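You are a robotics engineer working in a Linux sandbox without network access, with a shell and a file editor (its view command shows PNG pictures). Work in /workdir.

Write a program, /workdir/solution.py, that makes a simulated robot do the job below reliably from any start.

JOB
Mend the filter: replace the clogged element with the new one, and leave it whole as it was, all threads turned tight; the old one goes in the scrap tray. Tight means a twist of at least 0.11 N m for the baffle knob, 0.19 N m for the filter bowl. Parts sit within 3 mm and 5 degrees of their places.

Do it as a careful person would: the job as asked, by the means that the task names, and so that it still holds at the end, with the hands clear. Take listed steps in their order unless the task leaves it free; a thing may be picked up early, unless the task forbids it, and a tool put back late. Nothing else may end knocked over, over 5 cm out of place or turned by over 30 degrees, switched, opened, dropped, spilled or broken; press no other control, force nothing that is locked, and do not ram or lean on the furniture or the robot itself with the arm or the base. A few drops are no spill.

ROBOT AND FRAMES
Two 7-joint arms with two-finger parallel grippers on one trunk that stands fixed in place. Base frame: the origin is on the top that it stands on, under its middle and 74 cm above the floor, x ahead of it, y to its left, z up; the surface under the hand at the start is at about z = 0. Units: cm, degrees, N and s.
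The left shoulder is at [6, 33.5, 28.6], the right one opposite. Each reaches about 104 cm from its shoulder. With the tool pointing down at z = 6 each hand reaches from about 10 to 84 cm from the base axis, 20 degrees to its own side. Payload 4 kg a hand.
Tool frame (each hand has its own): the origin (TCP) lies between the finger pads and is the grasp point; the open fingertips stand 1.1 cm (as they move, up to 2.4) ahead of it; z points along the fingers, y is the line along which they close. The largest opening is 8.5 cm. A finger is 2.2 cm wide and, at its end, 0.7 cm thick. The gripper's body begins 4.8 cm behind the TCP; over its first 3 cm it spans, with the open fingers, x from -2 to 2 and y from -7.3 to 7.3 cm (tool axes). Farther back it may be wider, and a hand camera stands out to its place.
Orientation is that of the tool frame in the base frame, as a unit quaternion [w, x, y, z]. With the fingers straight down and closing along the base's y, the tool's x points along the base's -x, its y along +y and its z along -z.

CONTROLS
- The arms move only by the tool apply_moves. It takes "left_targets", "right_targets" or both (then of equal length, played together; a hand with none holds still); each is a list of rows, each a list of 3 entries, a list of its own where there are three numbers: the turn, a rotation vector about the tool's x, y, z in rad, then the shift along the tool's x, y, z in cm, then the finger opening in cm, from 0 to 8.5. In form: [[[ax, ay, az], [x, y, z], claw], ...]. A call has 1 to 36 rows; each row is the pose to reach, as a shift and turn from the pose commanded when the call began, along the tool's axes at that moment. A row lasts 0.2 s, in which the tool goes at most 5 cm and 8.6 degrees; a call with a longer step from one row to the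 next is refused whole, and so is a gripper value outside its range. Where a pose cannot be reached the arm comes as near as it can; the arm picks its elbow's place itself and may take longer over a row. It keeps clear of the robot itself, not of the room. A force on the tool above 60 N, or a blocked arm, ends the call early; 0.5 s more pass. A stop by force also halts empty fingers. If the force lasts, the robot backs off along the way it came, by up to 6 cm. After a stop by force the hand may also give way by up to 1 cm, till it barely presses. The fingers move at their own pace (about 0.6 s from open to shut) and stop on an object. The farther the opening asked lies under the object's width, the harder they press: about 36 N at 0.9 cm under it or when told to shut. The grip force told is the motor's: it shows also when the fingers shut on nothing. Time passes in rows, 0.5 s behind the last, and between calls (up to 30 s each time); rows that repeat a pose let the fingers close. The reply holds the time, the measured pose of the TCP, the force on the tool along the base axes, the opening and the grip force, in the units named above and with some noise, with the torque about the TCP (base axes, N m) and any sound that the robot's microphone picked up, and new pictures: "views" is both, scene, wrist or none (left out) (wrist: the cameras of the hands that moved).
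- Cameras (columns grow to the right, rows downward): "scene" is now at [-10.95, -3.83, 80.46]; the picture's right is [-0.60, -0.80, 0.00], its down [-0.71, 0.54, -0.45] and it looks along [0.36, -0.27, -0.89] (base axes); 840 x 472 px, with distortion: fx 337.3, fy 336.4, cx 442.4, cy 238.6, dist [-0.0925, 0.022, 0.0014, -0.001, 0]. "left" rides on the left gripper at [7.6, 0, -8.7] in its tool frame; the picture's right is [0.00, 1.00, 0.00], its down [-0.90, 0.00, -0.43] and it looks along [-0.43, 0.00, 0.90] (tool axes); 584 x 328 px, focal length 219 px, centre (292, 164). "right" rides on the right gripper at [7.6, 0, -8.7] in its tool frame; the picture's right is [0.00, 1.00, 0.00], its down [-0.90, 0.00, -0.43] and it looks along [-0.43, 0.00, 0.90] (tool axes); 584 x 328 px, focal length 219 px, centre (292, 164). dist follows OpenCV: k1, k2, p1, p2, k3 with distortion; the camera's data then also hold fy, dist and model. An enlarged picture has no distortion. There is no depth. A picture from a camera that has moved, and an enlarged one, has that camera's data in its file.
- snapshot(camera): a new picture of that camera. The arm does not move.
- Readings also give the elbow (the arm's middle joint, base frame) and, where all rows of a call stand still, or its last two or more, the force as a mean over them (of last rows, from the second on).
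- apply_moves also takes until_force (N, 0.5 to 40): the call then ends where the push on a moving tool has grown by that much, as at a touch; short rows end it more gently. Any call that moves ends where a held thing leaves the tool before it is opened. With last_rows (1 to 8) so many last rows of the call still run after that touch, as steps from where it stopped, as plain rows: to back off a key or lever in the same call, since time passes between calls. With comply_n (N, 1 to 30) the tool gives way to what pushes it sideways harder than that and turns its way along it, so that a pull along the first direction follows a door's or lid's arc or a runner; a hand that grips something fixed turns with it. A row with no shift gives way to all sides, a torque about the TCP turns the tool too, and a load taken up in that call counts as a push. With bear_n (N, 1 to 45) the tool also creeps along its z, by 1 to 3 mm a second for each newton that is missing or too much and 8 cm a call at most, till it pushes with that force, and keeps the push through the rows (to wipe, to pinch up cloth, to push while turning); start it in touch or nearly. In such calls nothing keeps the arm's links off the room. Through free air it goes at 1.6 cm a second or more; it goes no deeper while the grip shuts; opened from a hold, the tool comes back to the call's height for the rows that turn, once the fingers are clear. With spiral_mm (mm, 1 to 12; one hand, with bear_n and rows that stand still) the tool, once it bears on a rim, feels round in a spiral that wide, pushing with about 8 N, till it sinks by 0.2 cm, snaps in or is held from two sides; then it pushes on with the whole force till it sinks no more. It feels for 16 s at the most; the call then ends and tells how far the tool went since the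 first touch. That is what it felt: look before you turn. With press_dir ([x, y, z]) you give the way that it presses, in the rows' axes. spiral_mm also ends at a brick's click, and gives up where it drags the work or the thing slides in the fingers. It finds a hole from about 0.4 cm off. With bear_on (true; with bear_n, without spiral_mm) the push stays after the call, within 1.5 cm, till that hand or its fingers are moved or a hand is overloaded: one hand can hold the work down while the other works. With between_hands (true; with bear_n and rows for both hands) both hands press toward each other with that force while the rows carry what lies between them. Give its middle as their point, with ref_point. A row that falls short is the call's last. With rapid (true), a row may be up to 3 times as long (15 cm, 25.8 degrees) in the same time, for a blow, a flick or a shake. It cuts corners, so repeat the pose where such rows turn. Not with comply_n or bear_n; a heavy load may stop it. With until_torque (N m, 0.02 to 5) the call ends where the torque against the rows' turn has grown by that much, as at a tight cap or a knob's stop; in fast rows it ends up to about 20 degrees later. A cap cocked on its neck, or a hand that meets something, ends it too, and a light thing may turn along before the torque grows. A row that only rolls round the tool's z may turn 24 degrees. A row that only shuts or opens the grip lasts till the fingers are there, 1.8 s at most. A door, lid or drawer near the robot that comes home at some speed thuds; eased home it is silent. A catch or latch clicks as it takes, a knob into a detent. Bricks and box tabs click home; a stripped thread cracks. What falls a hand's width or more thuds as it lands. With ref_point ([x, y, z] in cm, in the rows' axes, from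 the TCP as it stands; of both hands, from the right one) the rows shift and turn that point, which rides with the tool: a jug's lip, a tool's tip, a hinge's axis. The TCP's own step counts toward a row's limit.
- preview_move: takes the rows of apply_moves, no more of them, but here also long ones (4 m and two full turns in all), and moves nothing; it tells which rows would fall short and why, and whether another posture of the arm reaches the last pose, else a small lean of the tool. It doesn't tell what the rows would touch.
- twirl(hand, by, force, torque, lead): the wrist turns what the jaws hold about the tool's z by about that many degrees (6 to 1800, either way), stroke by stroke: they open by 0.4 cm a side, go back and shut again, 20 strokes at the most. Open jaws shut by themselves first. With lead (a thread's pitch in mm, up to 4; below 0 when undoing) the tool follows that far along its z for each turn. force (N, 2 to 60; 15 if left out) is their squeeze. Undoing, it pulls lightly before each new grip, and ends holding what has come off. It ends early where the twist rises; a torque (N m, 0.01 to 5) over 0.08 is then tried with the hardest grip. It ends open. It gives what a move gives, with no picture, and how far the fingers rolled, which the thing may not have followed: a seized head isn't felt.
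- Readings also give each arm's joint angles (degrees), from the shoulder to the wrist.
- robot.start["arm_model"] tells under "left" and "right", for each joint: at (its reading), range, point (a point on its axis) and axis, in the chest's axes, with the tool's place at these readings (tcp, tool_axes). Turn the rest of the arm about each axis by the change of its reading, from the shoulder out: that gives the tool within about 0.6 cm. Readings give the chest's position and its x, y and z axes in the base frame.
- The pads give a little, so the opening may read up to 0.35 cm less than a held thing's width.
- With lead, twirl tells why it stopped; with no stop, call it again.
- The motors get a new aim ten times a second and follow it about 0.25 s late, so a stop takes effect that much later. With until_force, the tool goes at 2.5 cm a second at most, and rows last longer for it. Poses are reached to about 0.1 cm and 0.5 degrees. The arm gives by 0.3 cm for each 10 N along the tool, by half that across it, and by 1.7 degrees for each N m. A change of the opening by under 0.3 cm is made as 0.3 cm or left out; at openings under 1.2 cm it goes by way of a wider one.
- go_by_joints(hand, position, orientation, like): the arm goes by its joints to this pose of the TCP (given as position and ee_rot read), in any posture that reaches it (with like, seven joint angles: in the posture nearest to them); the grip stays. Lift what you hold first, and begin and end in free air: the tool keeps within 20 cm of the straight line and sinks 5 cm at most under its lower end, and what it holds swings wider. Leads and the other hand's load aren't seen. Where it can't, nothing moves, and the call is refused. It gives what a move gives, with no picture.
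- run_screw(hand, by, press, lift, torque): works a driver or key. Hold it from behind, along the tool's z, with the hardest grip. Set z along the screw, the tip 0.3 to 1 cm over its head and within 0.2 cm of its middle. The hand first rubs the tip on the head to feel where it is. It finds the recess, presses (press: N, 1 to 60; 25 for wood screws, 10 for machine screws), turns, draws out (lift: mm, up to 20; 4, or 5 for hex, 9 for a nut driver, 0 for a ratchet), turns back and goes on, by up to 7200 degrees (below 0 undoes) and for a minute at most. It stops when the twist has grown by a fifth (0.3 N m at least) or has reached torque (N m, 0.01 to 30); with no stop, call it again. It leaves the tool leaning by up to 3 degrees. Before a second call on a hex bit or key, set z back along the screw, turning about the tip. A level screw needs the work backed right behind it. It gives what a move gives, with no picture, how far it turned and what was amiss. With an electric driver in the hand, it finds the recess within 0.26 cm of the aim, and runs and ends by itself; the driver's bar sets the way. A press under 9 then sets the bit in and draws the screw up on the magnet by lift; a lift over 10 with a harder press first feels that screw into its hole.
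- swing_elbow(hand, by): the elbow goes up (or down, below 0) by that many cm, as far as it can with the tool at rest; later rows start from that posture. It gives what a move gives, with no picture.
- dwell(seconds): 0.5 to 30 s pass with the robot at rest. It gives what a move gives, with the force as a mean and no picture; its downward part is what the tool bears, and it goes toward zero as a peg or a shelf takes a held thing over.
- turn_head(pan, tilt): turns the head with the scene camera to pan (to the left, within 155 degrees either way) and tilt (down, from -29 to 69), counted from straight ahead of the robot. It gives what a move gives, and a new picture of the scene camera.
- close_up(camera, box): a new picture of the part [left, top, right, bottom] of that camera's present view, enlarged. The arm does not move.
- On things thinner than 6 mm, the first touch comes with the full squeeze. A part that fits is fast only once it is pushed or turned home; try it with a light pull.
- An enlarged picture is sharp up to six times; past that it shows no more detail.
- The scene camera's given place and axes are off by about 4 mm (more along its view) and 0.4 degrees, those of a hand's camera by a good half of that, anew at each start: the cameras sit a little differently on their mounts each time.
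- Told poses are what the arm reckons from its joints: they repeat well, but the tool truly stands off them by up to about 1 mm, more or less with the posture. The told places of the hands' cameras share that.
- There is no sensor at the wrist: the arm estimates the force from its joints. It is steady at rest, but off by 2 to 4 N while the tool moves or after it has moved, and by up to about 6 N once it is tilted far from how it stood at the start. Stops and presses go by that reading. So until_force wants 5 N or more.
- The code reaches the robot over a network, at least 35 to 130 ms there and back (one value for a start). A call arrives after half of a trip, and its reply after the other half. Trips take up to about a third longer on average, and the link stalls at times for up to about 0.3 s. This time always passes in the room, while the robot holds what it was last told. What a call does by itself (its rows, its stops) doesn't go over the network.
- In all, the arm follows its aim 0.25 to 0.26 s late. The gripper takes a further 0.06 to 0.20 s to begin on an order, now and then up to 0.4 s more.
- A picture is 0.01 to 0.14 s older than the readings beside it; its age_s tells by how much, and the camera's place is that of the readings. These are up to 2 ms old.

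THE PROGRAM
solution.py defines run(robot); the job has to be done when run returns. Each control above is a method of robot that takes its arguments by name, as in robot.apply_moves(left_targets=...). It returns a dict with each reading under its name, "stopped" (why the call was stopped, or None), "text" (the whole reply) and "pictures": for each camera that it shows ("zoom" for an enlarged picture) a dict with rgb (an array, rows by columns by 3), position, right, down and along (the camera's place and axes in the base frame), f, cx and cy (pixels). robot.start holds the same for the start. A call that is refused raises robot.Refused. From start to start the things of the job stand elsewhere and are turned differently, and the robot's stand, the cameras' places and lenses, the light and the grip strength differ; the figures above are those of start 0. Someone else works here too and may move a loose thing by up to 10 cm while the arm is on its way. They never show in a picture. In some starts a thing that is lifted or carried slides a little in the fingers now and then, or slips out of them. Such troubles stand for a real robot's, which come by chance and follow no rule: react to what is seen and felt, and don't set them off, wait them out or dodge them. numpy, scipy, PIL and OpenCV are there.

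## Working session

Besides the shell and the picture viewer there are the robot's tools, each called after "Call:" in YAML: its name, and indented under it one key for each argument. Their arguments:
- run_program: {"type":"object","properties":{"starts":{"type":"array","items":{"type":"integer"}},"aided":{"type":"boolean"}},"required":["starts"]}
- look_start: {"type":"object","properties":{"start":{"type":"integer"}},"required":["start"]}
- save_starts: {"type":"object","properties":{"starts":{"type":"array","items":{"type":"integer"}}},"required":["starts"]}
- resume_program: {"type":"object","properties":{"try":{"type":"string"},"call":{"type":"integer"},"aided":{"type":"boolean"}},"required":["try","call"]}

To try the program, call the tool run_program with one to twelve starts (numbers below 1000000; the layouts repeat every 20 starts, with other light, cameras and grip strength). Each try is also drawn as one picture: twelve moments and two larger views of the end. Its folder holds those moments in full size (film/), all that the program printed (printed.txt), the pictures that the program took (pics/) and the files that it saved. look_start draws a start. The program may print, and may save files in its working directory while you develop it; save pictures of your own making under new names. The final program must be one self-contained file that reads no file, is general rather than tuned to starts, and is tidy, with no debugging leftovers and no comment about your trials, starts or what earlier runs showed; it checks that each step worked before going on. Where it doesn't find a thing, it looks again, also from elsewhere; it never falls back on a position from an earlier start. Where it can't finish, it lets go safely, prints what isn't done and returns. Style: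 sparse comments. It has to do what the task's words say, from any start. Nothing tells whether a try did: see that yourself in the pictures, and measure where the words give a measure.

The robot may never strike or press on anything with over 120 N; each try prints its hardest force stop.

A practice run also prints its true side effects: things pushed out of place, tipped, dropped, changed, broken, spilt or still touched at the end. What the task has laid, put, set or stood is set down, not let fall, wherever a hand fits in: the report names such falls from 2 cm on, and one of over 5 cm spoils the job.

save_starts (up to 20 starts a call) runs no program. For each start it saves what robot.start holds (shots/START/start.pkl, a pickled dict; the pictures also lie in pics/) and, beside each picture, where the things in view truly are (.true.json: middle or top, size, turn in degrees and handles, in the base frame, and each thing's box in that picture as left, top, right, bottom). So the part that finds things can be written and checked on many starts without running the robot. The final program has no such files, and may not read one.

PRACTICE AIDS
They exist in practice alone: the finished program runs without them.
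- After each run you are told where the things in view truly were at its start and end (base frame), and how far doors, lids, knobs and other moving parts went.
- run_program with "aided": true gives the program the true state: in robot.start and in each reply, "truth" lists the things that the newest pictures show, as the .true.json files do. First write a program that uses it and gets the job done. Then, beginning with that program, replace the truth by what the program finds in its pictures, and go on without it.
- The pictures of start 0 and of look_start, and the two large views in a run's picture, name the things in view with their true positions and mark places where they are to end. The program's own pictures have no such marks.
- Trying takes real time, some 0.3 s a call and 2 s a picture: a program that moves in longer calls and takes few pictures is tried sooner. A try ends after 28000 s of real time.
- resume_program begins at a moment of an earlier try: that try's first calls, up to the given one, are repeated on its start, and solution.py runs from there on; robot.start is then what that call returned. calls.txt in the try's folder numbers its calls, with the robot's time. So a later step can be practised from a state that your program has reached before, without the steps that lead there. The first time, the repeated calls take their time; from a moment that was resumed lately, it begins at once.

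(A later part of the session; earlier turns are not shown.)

Call:
run_program:
  starts: [230,234,238,205]
  aided: true

```text
start 230: the program ran to its end; ended at 243 s after 207 calls; force stops 2, the hardest at 60 N; side effects: none; picture: runs/014_start230/film.png
truly, at the start (base frame, cm): new element middle [8.5, -3.3, 1.8], turned -42.0 degrees; filter bowl middle [21.0, -2.0, 9.2], turned -90.0 degrees; bowl guard middle [21.0, -2.0, 8.8], turned -90.0 degrees; scrap tray top [31.0, -19.4, 0.4], turned -108.0 degrees; scrap tray middle [31.0, -19.4, 1.4], turned -108.0 degrees; leaflet middle [54.1, -3.9, 13.3], turned -95.0 degrees; push-in bulb middle [40.5, 33.1, 3.2], turned -90.0 degrees
truly, at the end (base frame, cm): swirl ring middle [21.0, -2.0, 5.3], turned -90.0 degrees; new element middle [8.5, -3.3, 1.8], turned -42.0 degrees; baffle knob middle [21.0, -2.0, 10.4], turned -83.0 degrees; filter bowl middle [28.3, 16.4, 2.4], turned 33.0 degrees; bowl guard middle [37.1, -2.4, 4.2], turned 44.0 degrees; clogged element middle [21.0, -2.0, 7.8], turned -90.0 degrees; scrap tray top [31.0, -19.4, 0.4], turned -108.0 degrees; scrap tray middle [31.0, -19.4, 1.4], turned -108.0 degrees; leaflet middle [54.1, -3.9, 13.3], turned -95.0 degrees; push-in bulb middle [40.5, 44.7, 3.2], turned -90.0 degrees; push-in bulb middle [40.5, 38.9, 3.2], turned -90.0 degrees; push-in bulb middle [40.5, 50.5, 3.2], turned -90.0 degrees; push-in bulb middle [40.5, 33.1, 3.2], turned -90.0 degrees; socket sleeve middle [33.8, 44.4, 1.3], turned -90.0 degrees; socket sleeve middle [34.1, 38.6, 1.3], turned -90.0 degrees; socket sleeve middle [33.5, 50.2, 1.3], turned -90.0 degrees
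The guard: it slipped out of the fingers.
The bowl: it slipped out of the fingers.
The bowl: the hand did not get there.
The bowl: the hand did not get there.
The bowl: the hand did not get there.
The bowl: the hand did not get there.
The bowl: the hand did not get there.
The bowl: the hand did not get there.
The bowl: the hand did not get there.
The bowl: the hand did not get there.
Stopped: the bowl keeps giving trouble. Not done: unscrew the bowl, unscrew the knob, take out the clogged element, put in the new element, screw on the knob, screw on the bowl, put back the guard, scrap the clogged element.
time 242.5

start 234: the program ran to its end; ended at 660 s after 514 calls; force stops 0; side effects: none; picture: runs/014_start234/film.png
truly, at the start (base frame, cm): new element middle [30.2, -2.9, 1.8], turned 152.0 degrees; filter bowl middle [21.0, -12.0, 9.2], turned -90.0 degrees; bowl guard middle [21.0, -12.0, 8.8], turned -90.0 degrees; clogged element middle [21.0, -12.0, 7.8], turned -90.0 degrees; scrap tray top [26.4, -27.6, 0.4], turned -69.0 degrees; leaflet middle [51.3, -23.0, 13.3], turned -98.0 degrees
truly, at the end (base frame, cm): swirl ring middle [21.0, -12.0, 5.3], turned -90.0 degrees; new element middle [21.0, -12.0, 7.8], turned -76.0 degrees; baffle knob middle [32.8, 0.9, 0.8], turned -126.0 degrees; filter bowl middle [15.6, 13.4, 4.6], turned -75.0 degrees; bowl guard middle [36.0, -9.9, 4.2], turned 136.0 degrees; clogged element middle [24.7, 0.5, 1.4], turned -36.0 degrees; scrap tray top [26.4, -27.6, 0.4], turned -69.0 degrees; push-in bulb middle [40.5, 23.1, 3.2], turned -90.0 degrees; socket sleeve middle [34.4, 22.8, 1.3], turned -90.0 degrees; leaflet middle [51.6, -23.3, 13.3], turned -99.0 degrees;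 push-in bulb middle [40.5, 28.9, 3.2], turned -90.0 degrees; push-in bulb middle [40.5, 40.5, 3.2], turned -90.0 degrees; socket sleeve middle [34.1, 28.6, 1.3], turned -90.0 degrees; push-in bulb middle [40.5, 34.7, 3.2], turned -90.0 degrees; leaflet middle [56.9, 50.0, 13.3], turned -90.0 degrees; spacer ring middle [28.2, 29.1, 0.5], turned -90.0 degrees
The guard: it slipped out of the fingers.
The bowl: it slipped out of the fingers.
The knob: the hand did not get there.
The clogged element: it slipped out of the fingers.
The clogged element: something is in the way of the fingers.
The clogged element: something is in the way of the fingers.
The clogged element: something is in the way of the fingers.
The clogged element: something is in the way of the fingers.
The clogged element: something is in the way of the fingers.
The clogged element: something is in the way of the fingers.
The clogged element: something is in the way of the fingers.
The clogged element: something is in the way of the fingers.
The new element: it slipped out of the fingers.
The new element: it was askew in the fingers.
Stopped: the right arm cannot take its working posture. Not done: screw on the knob, screw on the bowl, put back the guard, scrap the clogged element.
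time 660.0

start 238: the program ran to its end; ended at 799 s after 689 calls; force stops 0; side effects: none; picture: runs/014_start238/film.png
truly, at the start (base frame, cm): new element middle [27.9, 9.4, 1.8], turned 144.0 degrees; baffle knob middle [16.0, -2.0, 10.4], turned -90.0 degrees; filter bowl middle [16.0, -2.0, 9.2], turned -90.0 degrees; bowl guard middle [16.0, -2.0, 8.8], turned -90.0 degrees; scrap tray top [21.0, -21.3, 0.4], turned -101.0 degrees; leaflet middle [47.2, -3.4, 13.3], turned -75.0 degrees; scrap tray middle [21.0, -21.3, 1.4], turned -101.0 degrees; push-in bulb middle [35.5, 33.1, 3.2], turned -90.0 degrees; socket sleeve middle [29.4, 32.8, 1.3], turned -90.0 degrees; push-in bulb middle [35.5, 38.9, 3.2], turned -90.0 degrees
truly, at the end (base frame, cm): 
The guard: it slipped out of the fingers.
The bowl: it slipped out of the fingers.
The knob: it slipped out of the fingers.
The knob: something is in the way of the fingers.
The clogged element: it slipped out of the fingers.
The new element: it slipped out of the fingers.
The new element: it was askew in the fingers.
The knob: it was askew in the fingers.
The knob: it was askew in the fingers.
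The knob: it was askew in the fingers.
The knob: it was askew in the fingers.
The knob: it was askew in the fingers.
The knob: it was askew in the fingers.
The knob: it was askew in the fingers.
The knob: it was askew in the fingers.
The knob: it was askew in the fingers.
Stopped: the knob keeps giving trouble. Not done: screw on the knob, screw on the bowl, put back the guard, scrap the clogged element.
time 799.4

start 205: the program ran to its end; ended at 1057 s after 787 calls; force stops 0; side effects: none; picture: runs/014_start205/film.png
truly, at the start (base frame, cm): new element middle [36.7, 1.1, 1.8], turned 42.0 degrees; filter bowl middle [26.0, -7.0, 9.2], turned -90.0 degrees; bowl guard middle [26.0, -7.0, 8.8], turned -90.0 degrees; scrap tray top [29.2, -24.0, 0.4], turned -83.0 degrees; leaflet middle [55.4, -10.8, 13.3], turned -85.0 degrees; push-in bulb middle [45.5, 28.1, 3.2], turned -90.0 degrees; scrap tray middle [29.2, -24.0, 1.4], turned -83.0 degrees; socket sleeve middle [39.4, 27.8, 1.3], turned -90.0 degrees; push-in bulb middle [45.5, 33.9, 3.2], turned -90.0 degrees
truly, at the end (base frame, cm): new element middle [26.0, -7.1, 7.8], turned 162.0 degrees; filter bowl middle [26.0, -7.0, 9.2], turned 114.0 degrees; bowl guard middle [26.0, -7.0, 8.8], turned 54.0 degrees; clogged element middle [29.3, -25.0, 2.2], turned 56.0 degrees; scrap tray top [29.2, -24.0, 0.4], turned -83.0 degrees; scrap tray middle [29.2, -24.0, 1.4], turned -83.0 degrees; leaflet middle [55.5, -10.8, 13.3], turned -85.0 degrees; push-in bulb middle [45.5, 39.7, 3.2], turned -90.0 degrees; push-in bulb middle [45.5, 45.5, 3.2], turned -90.0 degrees; push-in bulb middle [45.5, 33.9, 3.2], turned -90.0 degrees; socket sleeve middle [38.8, 39.4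, 1.3], turned -90.0 degrees; socket sleeve middle [38.5, 45.2, 1.3], turned -90.0 degrees; socket sleeve middle [39.1, 33.6, 1.3], turned -90.0 degrees; spacer ring middle [31.6, 39.8, 0.5], turned -90.0 degrees; spacer ring middle [30.5, 45.5, 0.5], turned -90.0 degrees; pendant stem middle [34.0, 57.0, 11.6], turned -90.0 degrees
The guard: it slipped out of the fingers.
The bowl: it slipped out of the fingers.
The knob: the hand did not get there.
The clogged element: it slipped out of the fingers.
The clogged element: something is in the way of the fingers.
The clogged element: something is in the way of the fingers.
The clogged element: something is in the way of the fingers.
The clogged element: something is in the way of the fingers.
The clogged element: something is in the way of the fingers.
The clogged element: something is in the way of the fingers.
The clogged element: something is in the way of the fingers.
The clogged element: something is in the way of the fingers.
The new element: it slipped out of the fingers.
The new element: it was askew in the fingers.
The bowl: it was askew in the fingers.
The bowl: it was askew in the fingers.
The bowl: it was askew in the fingers.
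The clogged element: something is in the way of the fingers.
The filter is mended.
time 1056.5
```

```bash
cd /workdir && wc -l src/*.py dev/*.py && cat src/vis.py
```

```text
   825 src/ctl.py
   395 src/vis.py
   765 dev/ctl_v2.py
    25 dev/drop.py
    19 dev/e1.py
     7 dev/e2.py
    19 dev/e3.py
    27 dev/e4.py
    29 dev/e5.py
   126 dev/e6.py
    49 dev/e6f.py
    56 dev/e7.py
    20 dev/e8.py
    16 dev/ins.py
    13 dev/lg.py
    52 dev/lib0.py
    75 dev/lib1.py
    67 dev/logger.py
    85 dev/mock.py
    12 dev/pk.py
    10 dev/sheet.py
    14 dev/tz.py
   307 dev/vis_v1.py
   364 dev/vis_v2.py
  3377 total
"""Replace the clogged element of a compressed-air filter. Units: cm, degrees, N, N m."""
from dataclasses import dataclass
from itertools import product
from typing import NamedTuple

import cv2
import numpy as np
from scipy import ndimage
from scipy.spatial.distance import cdist
from scipy.spatial.transform import Rotation

X, Y, UP = np.eye(3)


@dataclass(frozen=True)
class Part:
    """A solid of revolution. Circles are (radius, height above its foot)."""
    name: str
    colour: str
    hull: tuple
    edges: tuple        # circles with their kind: rim of a top or foot, hole in one, line on the wall
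    width: float        # where the fingers hold it
    squeeze: float      # opening asked
    grip_height: float  # of the TCP above its foot
    seat: float         # height of its foot in the whole filter
    play: float = 0.0   # how far above its seat it rests before it is fastened
    pitch: float = 0.0
    tight: float = 0.0
    rests: tuple = (0, 90)  # tilts at which it can rest on the table
    reversible: bool = False

    @property
    def radius(self):
        return max(r for r, _ in self.hull)

    @property
    def height(self):
        return max(z for _, z in self.hull)

    @property
    def top(self):
        return max(z for _, z, _ in self.edges)

    @property
    def waist(self):
        return np.mean([z for r, z in self.hull if r == self.radius])


GUARD = Part('guard', 'dark', ((2.85, 0.0), (2.85, 8.3)),
             ((2.7, 8.4, 'top'), (0.99, 8.4, 'top hole'), (2.85, 8.1, 'wall'), (2.85, 0.0, 'foot'),
              (2.55, 0.0, 'foot hole')),
             width=5.7, squeeze=4.6, grip_height=5.7, seat=4.6, play=0.2, rests=(0, 90, 180))
BOWL = Part('bowl', 'clear', ((2.45, 0.0), (2.45, 7.6)),
            ((2.3, 7.68, 'top'), (0.27, 9.17, 'top hole'), (2.45, 7.3, 'wall'), (2.45, 0.0, 'foot')),
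            width=4.9, squeeze=3.8, grip_height=5.7, seat=4.6, play=0.4, pitch=0.2, tight=0.19)
KNOB = Part('knob', 'orange', ((1.7, 0.0), (1.7, 0.35), (1.3, 1.6)),
            ((1.7, 0.0, 'foot'), (1.7, 0.35, 'wall'), (1.24, 1.48, 'top star'), (0.32, 1.58, 'top hole'),
             (0.32, 0.0, 'foot hole')),
            width=2.6, squeeze=1.6, grip_height=2.85, seat=9.6, play=0.6, pitch=0.1, tight=0.11, rests=(0, 108, 180))
OLD, NEW = (Part(name, colour, ((1.4, 0.0), (1.4, 3.6)),
                 ((1.4, 3.6, 'top'), (0.35, 3.6, 'top hole'), (1.4, 0.0, 'foot'), (0.35, 0.0, 'foot hole')),
                 width=2.8, squeeze=2.5, grip_height=3.8, seat=6.0, reversible=True)
            for name, colour in (('clogged element', 'brown'), ('new element', 'white')))
STUD_TOP = 10.7
TRAY_SIZE = np.array([12.0, 9.0, 2.8])
TRAY_FLOOR = 0.4
TIPS = 2.4  # how far the fingertips reach past the TCP
HOVER = 4.4  # TCP height above a part that is looked at
WORK_YAW = -150.0
LEANS = -40, 60  # within which the hand and its camera stay off the table


class Retry(Exception):
    """A step went wrong; a new look and another try may mend it."""


class Unfinished(Exception):
    """The job cannot be taken further."""


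def unit(v):
    return v / (np.linalg.norm(v, axis=-1, keepdims=True) + 1e-9)


def dot(a, b):
    return (a * b).sum(-1, keepdims=True)


def ramp(value, low, high):
    return np.clip((value - low) / (high - low), 0, 1)


def grid(*axes):
    return np.stack(np.meshgrid(*axes, indexing='ij'), -1).reshape(-1, len(axes))


def on_level(xy, z):
    return np.c_[xy, np.full(len(xy), z)]


def apart(a, b):
    """Distance as seen from above."""
    return np.linalg.norm(np.asarray(a)[..., :2] - np.asarray(b)[..., :2], axis=-1)


class View:
    """An undistorted picture. Its colours are log ratios to the colour of the table."""

    def __init__(self, picture, shift=0.0, table=None):
        self.eye = np.array(picture['position'], float) + shift
        self.axes = np.array([picture['right'], picture['down'], picture['along']], float)
        self.f = picture['f']
        self.centre = np.array([picture['cx'], picture['cy']]) - 0.5
        log = np.log(cv2.GaussianBlur(np.asarray(picture['rgb'], np.float32), (0, 0), 0.8) + 6)
        self.colours = np.dstack([log[..., 0] - log[..., 1], log[..., 1] - log[..., 2], log.mean(2)])
        if table is None:
            table = np.nanmedian(self.sample(self.colours, grid(np.arange(10, 38), np.arange(-24, 25), [0]), np.nan), 0)
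        self.table = np.asarray(table, np.float32)
        self.colours -= self.table
        self.scale = 1.0  # pixels per cm at the thing looked at
        self.masks, self.tensors = {}, {}

    def project(self, points):
        local = (points - self.eye) @ self.axes.T
        return self.centre + self.f * local[..., :2] / np.maximum(local[..., 2:], 0.5)

    def at(self, image, pixels, outside=0.0):
        flat = pixels.reshape(-1, 2).astype(np.float32)
        padded = np.pad(flat, ((0, -len(flat) % 1024), (0, 0))).reshape(-1, 1024, 2)
        values = cv2.remap(image, padded, None, cv2.INTER_LINEAR, borderValue=(outside,) * 4)
        return values.reshape(-1, *image.shape[2:])[:len(flat)].reshape(pixels.shape[:-1] + image.shape[2:])

    def sample(self, image, points, outside=0.0):
        return self.at(image, self.project(points), outside)

    def mask(self, colour):
        """0 to 1 for each pixel: how well it has this colour."""
        if not self.masks:
            self.masks = {name: mask.astype(np.float32) for name, mask in self.classify().items()}
        return self.masks[colour]

    def classify(self):
        red, yellow, light = np.moveaxis(cv2.GaussianBlur(self.colours, (0, 0), 0.8), 2, 0)
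        cool = -(red + yellow)
        blue = ramp(cool, 0.65, 0.9)
        grey = ramp(cool, 0.12, 0.24) * (1 - blue)
        table = ramp(np.hypot(red, 0.8 * yellow), 0.16, 0.09) * ramp(light, 0.8, 0.6) * ramp(light, -1.3, -0.9)
        return {
            'table': table,
            'blue': blue,
            'red': ramp(red, 0.18, 0.3) * ramp(yellow, 0.25, 0.1),
            'orange': ramp(yellow + 0.3 * np.clip(light, 0, 0.6), 0.25, 0.45),
            'white': grey * ramp(light, -0.5, 0.4),
            'dark': grey * ramp(light, 0.55, 0.3),
            'clear': ramp(cool, 0.06, 0.18) * (1 - blue) * ramp(light, -0.7, -0.3) * ramp(light, 0.95, 0.7),
            'brown': ramp(-cool, 0.05, 0.11) * ramp(red + 0.15 * light, 0.34, 0.24) * ramp(yellow, 0.32, 0.22),
        }

    def tensor(self, blur):
        if blur not in self.tensors:
            smooth = cv2.GaussianBlur(self.colours, (0, 0), blur) * np.float32([2.5, 2.0, 1.0])
            gx, gy = (cv2.Sobel(smooth, cv2.CV_32F, a, 1 - a) * (blur + 1) / 3.2 for a in (1, 0))
            self.tensors[blur] = np.dstack([(gx * gx - gy * gy).sum(2), 2 * (gx * gy).sum(2)])
        return self.tensors[blur]

    def edge_strength(self, points, tangents, blur):
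        """0 to 1: how clearly the picture has an edge at these points, along these tangents."""
        pixels = self.project(points)
        t = unit(self.project(points + 0.05 * tangents) - pixels)
        j = self.at(self.tensor(max(0.8, round(2 * blur * self.scale) / 2)), pixels)
        across = j[..., 0] * (t[..., 1] ** 2 - t[..., 0] ** 2) - 2 * j[..., 1] * t[..., 0] * t[..., 1]
        step = np.sqrt(np.maximum(across, 0))
        return step / (step + 0.3)


@dataclass
class Pose:
    """Where a part's foot is and where its axis points, with the score of the fit that told it."""
    foot: np.ndarray
    axis: np.ndarray
    score: float = 0.0

    def point(self, height):
        return self.foot + height * self.axis

    @property
    def tilt(self):
        return np.degrees(np.arccos(np.clip(self.axis[2], -1, 1)))

    @property
    def heading(self):
        return np.degrees(np.arctan2(self.axis[1], self.axis[0]))


class Tray(NamedTuple):
    middle: np.ndarray
    heading: float
    score: float

    def outside(self, xy):
        """How far these points lie outside its walls."""
        local = (xy - self.middle) @ [1, 1j] / np.exp(1j * np.radians(self.heading))
        return np.maximum(np.abs(local.real) - TRAY_SIZE[0] / 2, np.abs(local.imag) - TRAY_SIZE[1] / 2)


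def outline(part, pose, margin=0.0):
    """Points on a cylinder round the part."""
    angles = np.linspace(0, 2 * np.pi, 12, endpoint=False)
    ring = (part.radius + margin) * np.c_[np.cos(angles), np.sin(angles)] @ np.linalg.svd(pose.axis[None])[2][1:]
    return np.concatenate([pose.point(z) + ring for z in np.linspace(0, part.top, 5)])


def facing(view, feet, axes):
    """For each pose: the radial direction toward the camera, the one across it, the camera's range and height."""
    sight = view.eye - feet
    height = dot(sight, axes)
    radial = sight - height * axes + 1e-4
    toward = unit(radial)
    return toward[:, None], np.cross(axes, toward)[:, None], dot(radial, toward), height


def contour_score(view, part, feet, axes, blur, sides=True):
    """How well the picture's edges follow the part's visible circles and flanks, for each pose."""
    toward, across, distance, height = facing(view, feet, axes)
    feet, axes = feet[:, None], axes[:, None]
    total = weights = 0
    for r, z, kind in part.edges:
        angles = np.linspace(0, 2 * np.pi, 32 if r > 1.1 else 16, endpoint=False)[:, None]
        cos, sin = np.cos(angles), np.sin(angles)
        near = distance * cos[:, 0] > r
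        face = height > z if kind.startswith('top') else height < z
        shown = near if kind == 'wall' else face & (angles[:, 0] >= 0) if kind.endswith('hole') else near | face
        if shown.any():
            points = feet + z * axes + r * (cos * toward + sin * across)
            soft = max(blur, 0.08) if 'star' in kind else blur
            total += (shown * view.edge_strength(points, cos * across - sin * toward, soft)).sum(1)
            weights += shown.sum(1)
    if sides and part.height > part.radius:
        r, top = part.radius, part.height
        cos = np.minimum(r / distance, 1)[:, None]
        for side in (-1, 1):
            points = feet + np.linspace(0.1, 0.9, 8)[:, None] * top * axes
            points = points + r * (cos * toward + side * np.sqrt(1 - cos ** 2) * across)
            total += view.edge_strength(points, axes, blur).sum(1)
            weights += 8
    return total / weights


def silhouette(view, part, feet, axes, margin):
    """Points round the outline of the part, grown by the margin, for each pose."""
    toward, across, _, height = facing(view, feet, axes)
    arc = np.radians(np.linspace(-75, 75, 7))
    angles = np.r_[arc, np.full(4, np.pi / 2), arc + np.pi, np.full(4, -np.pi / 2)][:, None]
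    share = np.r_[np.zeros(7), np.linspace(0.1, 0.9, 4), np.ones(7), np.linspace(0.1, 0.9, 4)]
    share = np.where(height > part.height / 2, share, 1 - share)[..., None]
    r = part.hull[0][0] + share * (part.hull[-1][0] - part.hull[0][0]) + margin
    z = share * (part.height + 2 * margin) - margin
    return feet[:, None] + z * axes[:, None] + r * (np.cos(angles) * toward + np.sin(angles) * across)


def fill_score(view, part, feet, axes):
    """The share of the part's outline that has its colour."""
    rim = silhouette(view, part, feet, axes, -0.25)
    middle = (feet + axes * part.height / 2)[:, None]
    return view.sample(view.mask(part.colour), np.concatenate([rim, (rim + middle) / 2], 1)).mean(1)


def patch_score(view, part, feet, axes):
    """High where the part's outline is filled with its colour and has bare table or tray round it."""
    around = view.project(silhouette(view, part, feet, axes, 0.5))
    colour, table, tray = (view.at(view.mask(name), around, 0.5) for name in (part.colour, 'table', 'red'))
    return fill_score(view, part, feet, axes) - (0.6 * colour + 0.4 * (1 - np.maximum(table, tray))).mean(1)


def shows(view, part, pose):
    return pose.score > 0.38 and fill_score(view, part, pose.foot[None], pose.axis[None])[0] > 0.35


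def resting(part, xy, tilt, heading=0.0, floor=0.0):
    """Feet and axes of a part whose middle is over xy and whose lowest point is on the floor."""
    tilt, heading = np.broadcast_arrays(np.radians(tilt), np.radians(heading), xy[:, 0])[:2]
    axes = np.stack([np.sin(tilt) * np.cos(heading), np.sin(tilt) * np.sin(heading), np.cos(tilt)], 1)
    z = floor + np.max([r * np.sin(tilt) - h * np.cos(tilt) for r, h in part.hull], 0)
    return np.c_[xy - axes[:, :2] * part.height / 2, z], axes


def narrow(score, start, spans, steps, blurs=(0.1, 0.06, 0.035, 0.035), leads=4):
    """Grid search that follows up its best leads, finer and on a sharper picture in each round."""
    def search(middle, spans, steps, blur):
        trials = middle + grid(*[np.arange(-round(s / d), round(s / d) + 1) * d for s, d in zip(spans, steps)])
        return trials, np.concatenate([score(chunk, blur) for chunk in np.array_split(trials, 1 + len(trials) // 2000)])
    steps = np.array(steps, float)
    coarse, values = search(np.array(start, float), spans, steps, blurs[0])
    results = []
    for _ in range(leads):
        best = coarse[values.argmax()]
        values[(np.abs(coarse - best) < 2.5 * steps).all(1)] = -np.inf
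        for k, blur in enumerate(blurs[1:], 1):
            trials, scores = search(best, 2 * steps / 2 ** k, steps / 2 ** k, blur)
            best = trials[scores.argmax()]
        results.append((best, scores.max()))
    return max(results, key=lambda result: result[1])


def find_patches(view, part, area, tilts, count=3):
    """The likeliest places of a loose part among the given points of the table."""
    found = []
    for tilt in tilts:
        lying = 0 < tilt < 180
        middle = resting(part, np.zeros((1, 2)), tilt)
        level = (middle[0] + middle[1] * part.height / 2)[0, 2]
        near = view.sample(view.mask(part.colour), on_level(area, level)) > 0.3
        if not near.any():
            continue
        for heading in range(0, 180, 20) if lying else [0]:
            feet, axes = resting(part, area[near], tilt, heading)
            scores = patch_score(view, part, feet, axes) - 0.04 * lying
            found += [Pose(feet[i], axes[i], scores[i]) for i in np.flatnonzero(scores > 0.25)]
    found.sort(key=lambda pose: -pose.score)
    distinct = []
    for pose in found:
        if all(np.linalg.norm(pose.point(part.height / 2) - other.point(part.height / 2)) > 4 for other in distinct):
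            distinct.append(pose)
            if len(distinct) == count:
                break
    return distinct


def fit(view, part, pose, slides, turns=(), sides=True):
    """Fit the part's contours by sliding it and turning it about its top.

    Each freedom is (direction, span, step, cost of a unit of change).
    """
    directions, spans, steps, costs = map(np.array, zip(*slides, *turns))
    n = len(slides)

    def poses(q):
        axes = Rotation.from_rotvec(q[:, n:] @ directions[n:], degrees=True).apply(pose.axis)
        return pose.point(part.height) + q[:, :n] @ directions[:n] - part.height * axes, axes

    def score(q, blur):
        return contour_score(view, part, *poses(q), blur, sides) - np.abs(q) @ costs
    view.scale = view.f / np.linalg.norm(pose.point(part.height) - view.eye)
    best, value = narrow(score, np.zeros(len(spans)), spans, steps)
    feet, axes = poses(best[None])
    return Pose(feet[0], axes[0], value)


def fit_resting(view, part, guess):
    """The pose near the guess, standing or fallen, that best fits the picture; None if none does."""
    near = guess.point(part.height / 2)[:2] + grid(*[np.arange(-3, 3.1, 0.3)] * 2)
    starts = [guess] + [rough for tilt in part.rests for rough in find_patches(view, part, near, [tilt], 1)]
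    poses = []
    for start in starts:
        if 10 < start.tilt < 170:
            for heading in (start.heading, start.heading + 180):
                feet, axes = resting(part, start.point(part.height / 2)[None, :2], part.rests[1], heading)
                poses.append(fit(view, part, Pose(feet[0], axes[0]), [(X, 1.2, 0.12, 0), (Y, 1.2, 0.12, 0)], [(UP, 15, 3, 0)]))
        else:
            poses.append(fit(view, part, start, [(X, 1.6, 0.08, 0), (Y, 1.6, 0.08, 0)]))

    def merit(pose):
        likely = 0.04 * (pose.tilt < 10) + 0.01 * pose.axis @ guess.axis
        return pose.score + 0.3 * patch_score(view, part, pose.foot[None], pose.axis[None])[0] + likely
    return max((pose for pose in poses if shows(view, part, pose)), key=merit, default=None)


def find_tray(view, area):
    red = view.mask('red')
    edge = np.array([(x, y) for x in np.linspace(-1, 1, 7) for y in np.linspace(-1, 1, 5) if max(abs(x), abs(y)) == 1])

    def score(q, _):
        turn = np.exp(1j * np.radians(q[:, 2:]))
        values = []
        for margin, z in product((-0.6, 0.6), (0.2, TRAY_SIZE[2])):
            xy = q[:, :1] + 1j * q[:, 1:2] + turn * ((edge * (TRAY_SIZE[:2] / 2 + margin)) @ [1, 1j])
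            values.append(view.sample(red, np.stack([xy.real, xy.imag, np.full(xy.shape, z)], -1)))
        return (values[0] + values[1]).mean(1) / 2 - np.minimum(values[2], values[3]).mean(1)
    near = area[view.sample(red, on_level(area, 1.5)) > 0.5]
    if not len(near):
        return Tray(np.zeros(2), 0.0, 0.0)
    trials = np.concatenate([on_level(near[::2], heading) for heading in range(0, 180, 12)])
    q, value = narrow(score, trials[score(trials, 0).argmax()], (1.5, 1.5, 12), (0.3, 0.3, 3), (0, 0))
    return Tray(q[:2], q[2], value)


def find_filter(view, area):
    """The filter's axis and a score: a dark guard with a brass drain, on a blue head, on the table."""
    def share(colour, r, z):
        angles = np.linspace(0, 2 * np.pi, 16, endpoint=False)
        ring = np.c_[r * np.cos(angles), r * np.sin(angles), np.full(16, z)]
        return view.sample(view.mask(colour), on_level(area, 0)[:, None] + ring).mean(1)
    scores = share('dark', 2.0, GUARD.seat + GUARD.height) * share('table', 10, 0) * ramp(share('blue', 3.2, 3.5), 0, 0.3)
    scores *= 0.5 + share('orange', 0.2, BOWL.seat + 8.8) / 2
    return area[scores.argmax()], scores.max()
```

```bash
cd /workdir && sed -n 1,420p src/ctl.py
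```

```text
def attitude(yaw, lean):
    return Rotation.from_euler('ZY', [yaw, 180 + lean], degrees=True).as_matrix()


def upright_lean(axis):
    """The lean of the tool that stands up a load with this axis in the tool frame."""
    return np.degrees(np.arctan2(axis[0], -axis[2]))


def tip_depth(lean):
    """How far the lower corner of a fingertip lies under the TCP."""
    return TIPS * np.cos(np.radians(lean)) + 1.1 * abs(np.sin(np.radians(lean)))


class Aim(NamedTuple):
    """A pose of the tool and an opening. The yaw is not wrapped; a positive lean raises the hand's camera."""
    x: float
    y: float
    z: float
    yaw: float
    lean: float
    grip: float

    @property
    def point(self):
        return np.array(self[:3])

    @property
    def rotation(self):
        return attitude(self.yaw, self.lean)

    def but(self, **changes):
        return self._replace(**changes)

    def raised(self, height):
        return self.but(z=self.z + height)

    def swung(self, angle, axis):
        """Turned about the upright line through a point."""
        arm = (self.point[:2] - axis) @ [1, 1j] * np.exp(1j * np.radians(angle))
        return self.but(x=axis[0] + arm.real, y=axis[1] + arm.imag, yaw=self.yaw + angle)


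class Arm:
    """Moves one hand through aims given in the base frame, and minds what it holds."""

    def __init__(self, robot, hand):
        self.robot, self.hand = robot, hand
        self.side = 1 if hand == 'left' else -1
        self.shoulder = np.array([6.0, 33.5 * self.side, 28.6])
        self.reading = robot.start
        self.sounds = ''
        self.load = None  # the part carried
        self.hold = None  # its pose in the tool frame
        self.sync(8.5)

    def read(self, name):
        return np.array(self.reading[f'{self.hand}_{name}'], float)

    @property
    def position(self):
        return self.read('position')

    @property
    def rotation(self):
        return Rotation.from_quat(np.roll(self.read('ee_rot'), -1)).as_matrix()

    @property
    def gripping(self):
        return self.read('finger_force') > 6

    @property
    def load_pose(self):
        return Pose(self.position + self.rotation @ self.hold.foot, self.rotation @ self.hold.axis)

    def note_load(self, part, pose):
        between_pads = self.rotation * [1, 0, 1]
        self.load = part
        self.hold = Pose((pose.foot - self.position) @ between_pads, unit(pose.axis @ between_pads))
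        if part.reversible and self.hold.axis[2] > 0:
            self.hold = Pose(self.hold.point(part.height), -self.hold.axis)

    def middle_yaw(self, point):
        """The yaw that leaves the last joint near the middle of its range."""
        return np.degrees(np.arctan2(point[1] - self.shoulder[1], point[0] - self.shoulder[0])) + 170 * self.side

    def sync(self, grip):
        """Take the measured pose for the commanded one."""
        self.commanded = rotation = self.rotation
        yaw = np.degrees(np.arctan2(-rotation[0, 1], rotation[1, 1]))
        leaned = attitude(yaw, 0).T @ rotation
        rough = self.middle_yaw(self.position) - self.side * self.read('joint angles')[6]
        yaw += 360 * round((rough - yaw) / 360)
        self.aim = Aim(*self.position, yaw, np.degrees(np.arctan2(leaned[0, 2], leaned[2, 2])), grip)

    def path(self, aims, step, turn):
        rows, start = [], self.aim
        for aim in aims:
            change = np.subtract(aim, start)
            only_rolls = not change[[0, 1, 2, 4]].any() and aim.lean == 0
            most_turn = max(turn, 23) if only_rolls else turn
            count = int(np.ceil(max(np.linalg.norm(change[:3]) / step, np.hypot(*change[3:5]) / most_turn, 1)))
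            rows += [Aim(*row[:5], aim.grip) for row in np.linspace(start, aim, count + 1)[1:]]
            start = aim
        return rows

    def targets(self, rows):
        return {f'{self.hand}_targets': [[Rotation.from_matrix(self.commanded.T @ row.rotation).as_rotvec().tolist(),
                                          ((row.point - self.aim.point) @ self.commanded).tolist(),
                                          float(row.grip)] for row in rows]}

    def reaches(self, aims):
        return 'fall short' not in self.robot.preview_move(**self.targets(self.path(aims, 15, 45)))['text']

    def move(self, *aims, step=4.5, **options):
        """Go through the aims. Returns whether the move was stopped."""
        rows = self.path(aims, step, 8)
        while rows:
            batch, rows = rows[:36], rows[36:]
            self.reading = reply = self.robot.apply_moves(**self.targets(batch), views='none', **options)
            self.sounds += ' '.join(line for line in reply['text'].splitlines() if 'heard' in line)
            self.aim, self.commanded = batch[-1], batch[-1].rotation
            if reply['stopped'] or 'short' in reply['text'] or 'bear_n' in options:
                self.sync(self.aim.grip)
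                break
        if self.load and not self.gripping:
            self.load = None
            raise Retry('it slipped out of the fingers')
        return bool(self.reading['stopped'])

    def go(self, *aims, **options):
        """A move through free air, which has to arrive. A small miss is made good."""
        goal = aims[-1]
        stopped = self.move(*aims, **options)
        if not stopped and 0.25 < np.linalg.norm(self.position - goal.point) < 2:
            self.sync(goal.grip)
            stopped = self.move(goal, **options)
        if stopped or np.linalg.norm(self.position - goal.point) > 1:
            raise Retry('the hand did not get there')

    def lower(self, goal, force, step, due=-np.inf):
        """Go down to the goal or to a touch, and tell whether there was one.

        A touch above the height where one is due counts only if it repeats.
        """
        touches = []
        while self.move(goal, step=step, until_force=force):
            z = self.position[2]
            if z < due or len(touches) > 3 or any(abs(z - earlier) < 0.25 for earlier in touches):
                return True
            touches.append(z)
            self.move(goal.but(z=z + 0.5))
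        return False

    def follows_pull(self):
        """Whether what is gripped comes along with a light pull."""
        z = self.position[2]
        self.move(self.aim.but(z=z + 0.35))
        return self.position[2] - z > 0.18

    def go_by_joints(self, aim, like):
        quaternion = np.roll(Rotation.from_matrix(aim.rotation).as_quat(), 1)
        self.reading = self.robot.go_by_joints(hand=self.hand, position=aim.point.tolist(),
                                               orientation=quaternion.tolist(), like=like)
        self.sync(self.aim.grip)

    def gaps(self, aim, columns):
        """Sideways and upward gaps from discs that stand for the hand and its load to upright columns."""
        half = aim.grip / 2
        finger = [(-0.65, half + 0.4, TIPS, 0.6), (0.65, half + 0.4, TIPS, 0.6), (0, half + 1.1, -1, 1.3),
                  (0, half / 2 + 3.4, -3.5, 1.9)]
        discs = [(x, side * y, z, r) for x, y, z, r in finger for side in (-1, 1)]
        discs += [(0, 0, -5, 2), (0, 0, -8, 4.2), (0, 0, -16, 4.8), (0, 0, -24, 4.8), (0, 0, -31, 5),
                  (7.6, 0, -7.2, 3), (5, 0, -15, 4.8)]
        if self.load:
            discs += [(*self.hold.point(z), self.load.radius) for z in np.linspace(0, self.load.top, 3)]
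        discs = np.array(discs)
        centres, radii = aim.point + discs[:, :3] @ aim.rotation.T, discs[:, 3:]
        lowest = centres[:, 2:] - radii * abs(np.sin(np.radians(aim.lean)))
        return cdist(centres[:, :2], columns[:, :2]) - radii, lowest - columns[:, 2]


def frame(picture, points):
    """The box of a picture that holds these points."""
    local = (points - picture['position']) @ np.transpose([picture[axis] for axis in ('right', 'down', 'along')])
    pixels = [picture['cx'], picture['cy']] + picture['f'] * local[:, :2] / np.maximum(local[:, 2:], 1)
    return np.clip([pixels.min(0), pixels.max(0)], 0, np.shape(picture['rgb'])[1::-1]).astype(int).ravel().tolist()


class Eyes:
    """The head's camera and that of the working hand."""

    def __init__(self, arm):
        self.arm, self.robot = arm, arm.robot
        self.first_picture, self.first_tool = self.robot.start['pictures'][arm.hand], (arm.position, arm.rotation)
        self.shift = np.zeros(3)  # of the hand's camera from its told place, in tool axes
        self.bench_box = self.scene_table = self.hand_table = None

    def face_bench(self):
        picture = self.robot.turn_head(pan=0, tilt=66)['pictures']['scene']
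        self.bench_box = frame(picture, grid([-2, 52], [-38, 38], [0]))

    def scene(self):
        picture = self.robot.close_up(camera='scene', box=self.bench_box)['pictures']['zoom']
        view = View(picture, table=self.scene_table)
        self.scene_table = view.table
        return view

    def wide(self):
        picture = self.robot.snapshot(camera=self.arm.hand)['pictures'][self.arm.hand]
        view = View(picture, self.arm.rotation @ self.shift, self.hand_table)
        self.hand_table = view.table
        return view

    def close(self, points):
        position, rotation = self.first_tool
        box = frame(self.first_picture, position + (points - self.arm.position) @ self.arm.rotation @ rotation.T)
        picture = self.robot.close_up(camera=self.arm.hand, box=box)['pictures']['zoom']
        return View(picture, self.arm.rotation @ self.shift, self.hand_table)


class Bench:
    """What stands on the table, as far as the pictures have shown it."""
    XS, YS = np.arange(-6, 66), np.arange(-48, 49)
    CELLS = grid(XS, YS)
    AREA = grid(np.arange(0, 54, 0.4), np.arange(-44, 40, 0.4))

    def __init__(self):
        self.bare = np.zeros(len(self.CELLS), bool)  # in the newest pictures
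        self.charted = self.bare.copy()  # once seen bare, or under a known thing
        self.axis = None
        self.stack = {part: part.seat for part in (OLD, KNOB, BOWL, GUARD)}
        self.loose = {}
        self.tray, self.tray_seen = None, False

    @property
    def top(self):
        return max([STUD_TOP] + [foot + part.top for part, foot in self.stack.items()])

    def depth(self, cells):
        """For each cell, how far inside the given ones it lies."""
        return ndimage.distance_transform_edt(cells.reshape(len(self.XS), -1)).ravel()

    def under(self, part, margin):
        return cdist(self.CELLS, outline(part, self.loose[part])[:, :2]).min(1) < margin

    def in_tray(self, part):
        pose = self.loose.get(part)
        return bool(self.tray and pose and self.tray.outside(pose.point(part.height / 2)[:2]) < -1)

    def chart(self, views):
        self.bare = np.zeros_like(self.bare)
        for view in views:
            table = view.sample(view.mask('table'), on_level(self.CELLS, 0))
            table *= apart(self.CELLS, view.eye) < 1.6 * view.eye[2]
            self.bare |= ndimage.median_filter(table.reshape(len(self.XS), -1), 3).ravel() > 0.5
        self.charted |= self.bare

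    def update(self, views):
        """Take in new pictures, the most exact one first, and follow things that have been moved."""
        self.chart(views)
        tray = next((tray for tray in (find_tray(view, self.AREA) for view in views) if tray.score > 0.72), None)
        self.tray, self.tray_seen = tray or self.tray, tray is not None
        if self.tray_seen:
            self.charted |= tray.outside(self.CELLS) < 2.5
        for part, pose in self.loose.items():
            if self.bare[apart(self.CELLS, pose.point(part.height / 2)).argmin()] and not self.in_tray(part):
                self.loose[part] = next((guess for guess in self.guesses(part, views, pose) if guess.score > 0.5), pose)

    def guesses(self, part, views, known):
        """Likely poses of a loose part, the best first."""
        taken = [self.axis, np.zeros(2)] + [pose.foot for other, pose in self.loose.items() if other is not part]
        area = self.AREA[apart(self.AREA, self.axis) < 33]
        area = area[cdist(area, [place[:2] for place in taken]).min(1) > 3.5]
        found = [pose for view in views for pose in find_patches(view, part, area, part.rests[:2])]
        for pose in found if known else []:
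            pose.score -= 0.015 * min(apart(pose.foot, known.foot), 20)
        found.sort(key=lambda pose: -pose.score)
        middles = [pose.point(part.height / 2) for pose in found]
        return [pose for k, pose in enumerate(found) if all(apart(middles[k], other) > 3 for other in middles[:k])]

    def columns(self, without=None):
        """Tops of upright columns that the hand has to keep off. What is not known is taken to be tall."""
        unknown = self.depth(~self.charted)
        heights = np.minimum(5 + 2 * unknown, 27) * (unknown > 0)
        for place, reach, height in ((np.zeros(2), 10, 3.5), (self.axis, 9.5, 4.8)):
            heights = np.where(apart(self.CELLS, place) < reach, np.minimum(heights, height), heights)
        for part in self.loose:
            heights[self.under(part, 3)] = 0
        columns = [np.c_[self.CELLS, heights][heights > 0], [[*self.axis, STUD_TOP]]]
        columns += [outline(part, Pose(np.r_[self.axis, foot], UP)) for part, foot in self.stack.items()]
        columns += [outline(part, pose) for part, pose in self.loose.items() if part is not without]
        if self.tray:
            columns.append(on_level(self.AREA[np.abs(self.tray.outside(self.AREA) + 0.2) < 0.2], TRAY_SIZE[2]))
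        return np.concatenate(columns)

    def free_spot(self, shoulder):
        """A roomy place near the filter where the hand can stand upright."""
        room = self.depth(self.bare)
        for part, pose in self.loose.items():
            room = np.minimum(room, apart(self.CELLS, pose.foot) - part.radius)
        distance = apart(self.CELLS, self.axis)
        room *= (distance > 11) & (self.CELLS[:, 0] > 11) & (apart(self.CELLS, [0, 0]) > 19) & (apart(self.CELLS, shoulder) > 30)
        best = np.argmax(np.minimum(room, 8) - 0.15 * distance)
        if room[best] < 4.5:
            raise Retry('there is no room to put it down')
        return self.CELLS[best].astype(float)


class Job:
    def __init__(self, robot):
        self.robot = robot
        self.arm = Arm(robot, 'right')
        self.eyes = Eyes(self.arm)
        self.bench = Bench()
        self.stroke = None  # least and greatest yaw for turning a part on the filter
        self.guard_yaw = 0.0  # at which the held guard faces as it first did

    # Getting about

    def route(self, goal):
        """Up, across and down to the goal, over whatever stands between."""
        start = self.arm.aim
        z = max(start.z, goal.z)
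        length = max(apart(start, goal) / 2, np.hypot(start.yaw - goal.yaw, start.lean - goal.lean) / 12)
        if length > 1:
            columns = self.bench.columns()
            for aim in np.linspace(start, goal, 2 + int(length)):
                beside, above = self.arm.gaps(Aim(*aim), columns)
                z = max(z, min(aim[2] + 2 - above[beside < 1.5].min(initial=np.inf), 34))
        return [start.but(z=z), goal.but(z=z), goal]

    def travel(self, goal):
        self.arm.go(*self.route(goal))

    def choose(self, aims, misfit, without=None):
        """Of these low aims the best that can be reached: roomy, with a small misfit, near the usual yaw."""
        columns = self.bench.columns(without)

        def cost(aim):
            room = np.maximum(*self.arm.gaps(aim, columns)).min()
            return misfit(aim) / 4 + abs(aim.yaw - WORK_YAW) / 60 - 6 * min(room, 1.8) - 20 * min(room, 0.3)

        def unfolded(aim):
            return np.linalg.norm(aim.point - 31 * aim.rotation[:, 2] - self.arm.shoulder) > 27
        aims = [aim for aim in aims if unfolded(aim) and abs(aim.yaw - self.arm.middle_yaw(aim)) < 155]
        for aim in sorted(aims, key=cost)[:40]:
            if self.arm.reaches(self.route(aim.raised(10)) + [aim]):
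                return aim
        raise Retry('the place is out of reach')

    def over_filter(self, z, yaw=WORK_YAW):
        return Aim(*self.bench.axis, z, yaw, 0, self.arm.aim.grip)

    def lookouts(self):
        grip = self.arm.aim.grip
        return ([self.over_filter(30, yaw) for yaw in (-240, -60)]
                + [Aim(x, y, 32, -180, 0, grip) for x, y in ((30, 0), (24, 16), (32, -18))])

    def take_posture(self):
        """Give the arm the posture that leaves its wrist free to roll."""
        arm = self.arm
        arm.move(arm.aim.but(z=max(arm.aim.z, 30)), arm.aim.but(x=np.clip(arm.aim.x, 25, 38), z=42))
        for place in ((36, -14, 40), (40, -20, 42), (32, -8, 44)):
            try:
                return arm.go_by_joints(Aim(*place, WORK_YAW, 0, arm.aim.grip), like=[10, 10, -30, 90, 8, 80, -20])
            except self.robot.Refused:
                continue
        raise Unfinished('the right arm cannot take its working posture')

    def measure_stroke(self):
        middle = self.arm.middle_yaw(self.bench.axis)
        approach = self.route(self.over_filter(18))

        def limit(way):
            for span in range(160, 20, -20):
                roll = [self.over_filter(z, middle + way * (span + 10)) for z in (18, 10)]
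                if self.arm.reaches(approach + roll):
                    return middle + way * span
            return middle + way * 20
        return limit(-1), limit(1)

    def free_wrist(self):
        """Find how far the wrist can roll over the filter. A leaned move may have cramped the posture."""
        self.stroke = self.measure_stroke()
        if np.ptp(self.stroke) < 250:
            self.take_posture()
            self.stroke = self.measure_stroke()

    # Looking

    def survey(self):
        views = [self.eyes.wide(), self.eyes.scene()]
        self.bench.update(views)
        return views

    def prepare(self):
        left = Arm(self.robot, 'left')
        aside = Aim(36, 42, 41, left.middle_yaw((36, 42)) - min(left.read('joint angles')[6], 140), 0, 8.5)
        left.move(left.aim.but(z=max(left.aim.z, 36)), aside)
        self.take_posture()
        self.eyes.face_bench()
        scene = self.eyes.scene()
        self.bench.chart([scene])
        rough, score = find_filter(scene, self.bench.AREA)
        places = [rough] * bool(score > 0.3) + [(24, -4), (24, 10), (30, -14)]
        for place in places:
            self.arm.go(Aim(*place, 32, -240, 0, 8.5))
            view = self.eyes.wide()
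            self.bench.chart([view])
            self.bench.axis, score = find_filter(view, self.bench.AREA)
            if score > 0.3 and self.calibrate():
                break
        else:
            raise Unfinished('the filter cannot be found')
        guesses = self.bench.guesses(NEW, self.survey() + [view, scene], None)
        if guesses:
            self.bench.loose[NEW] = guesses[0]
```

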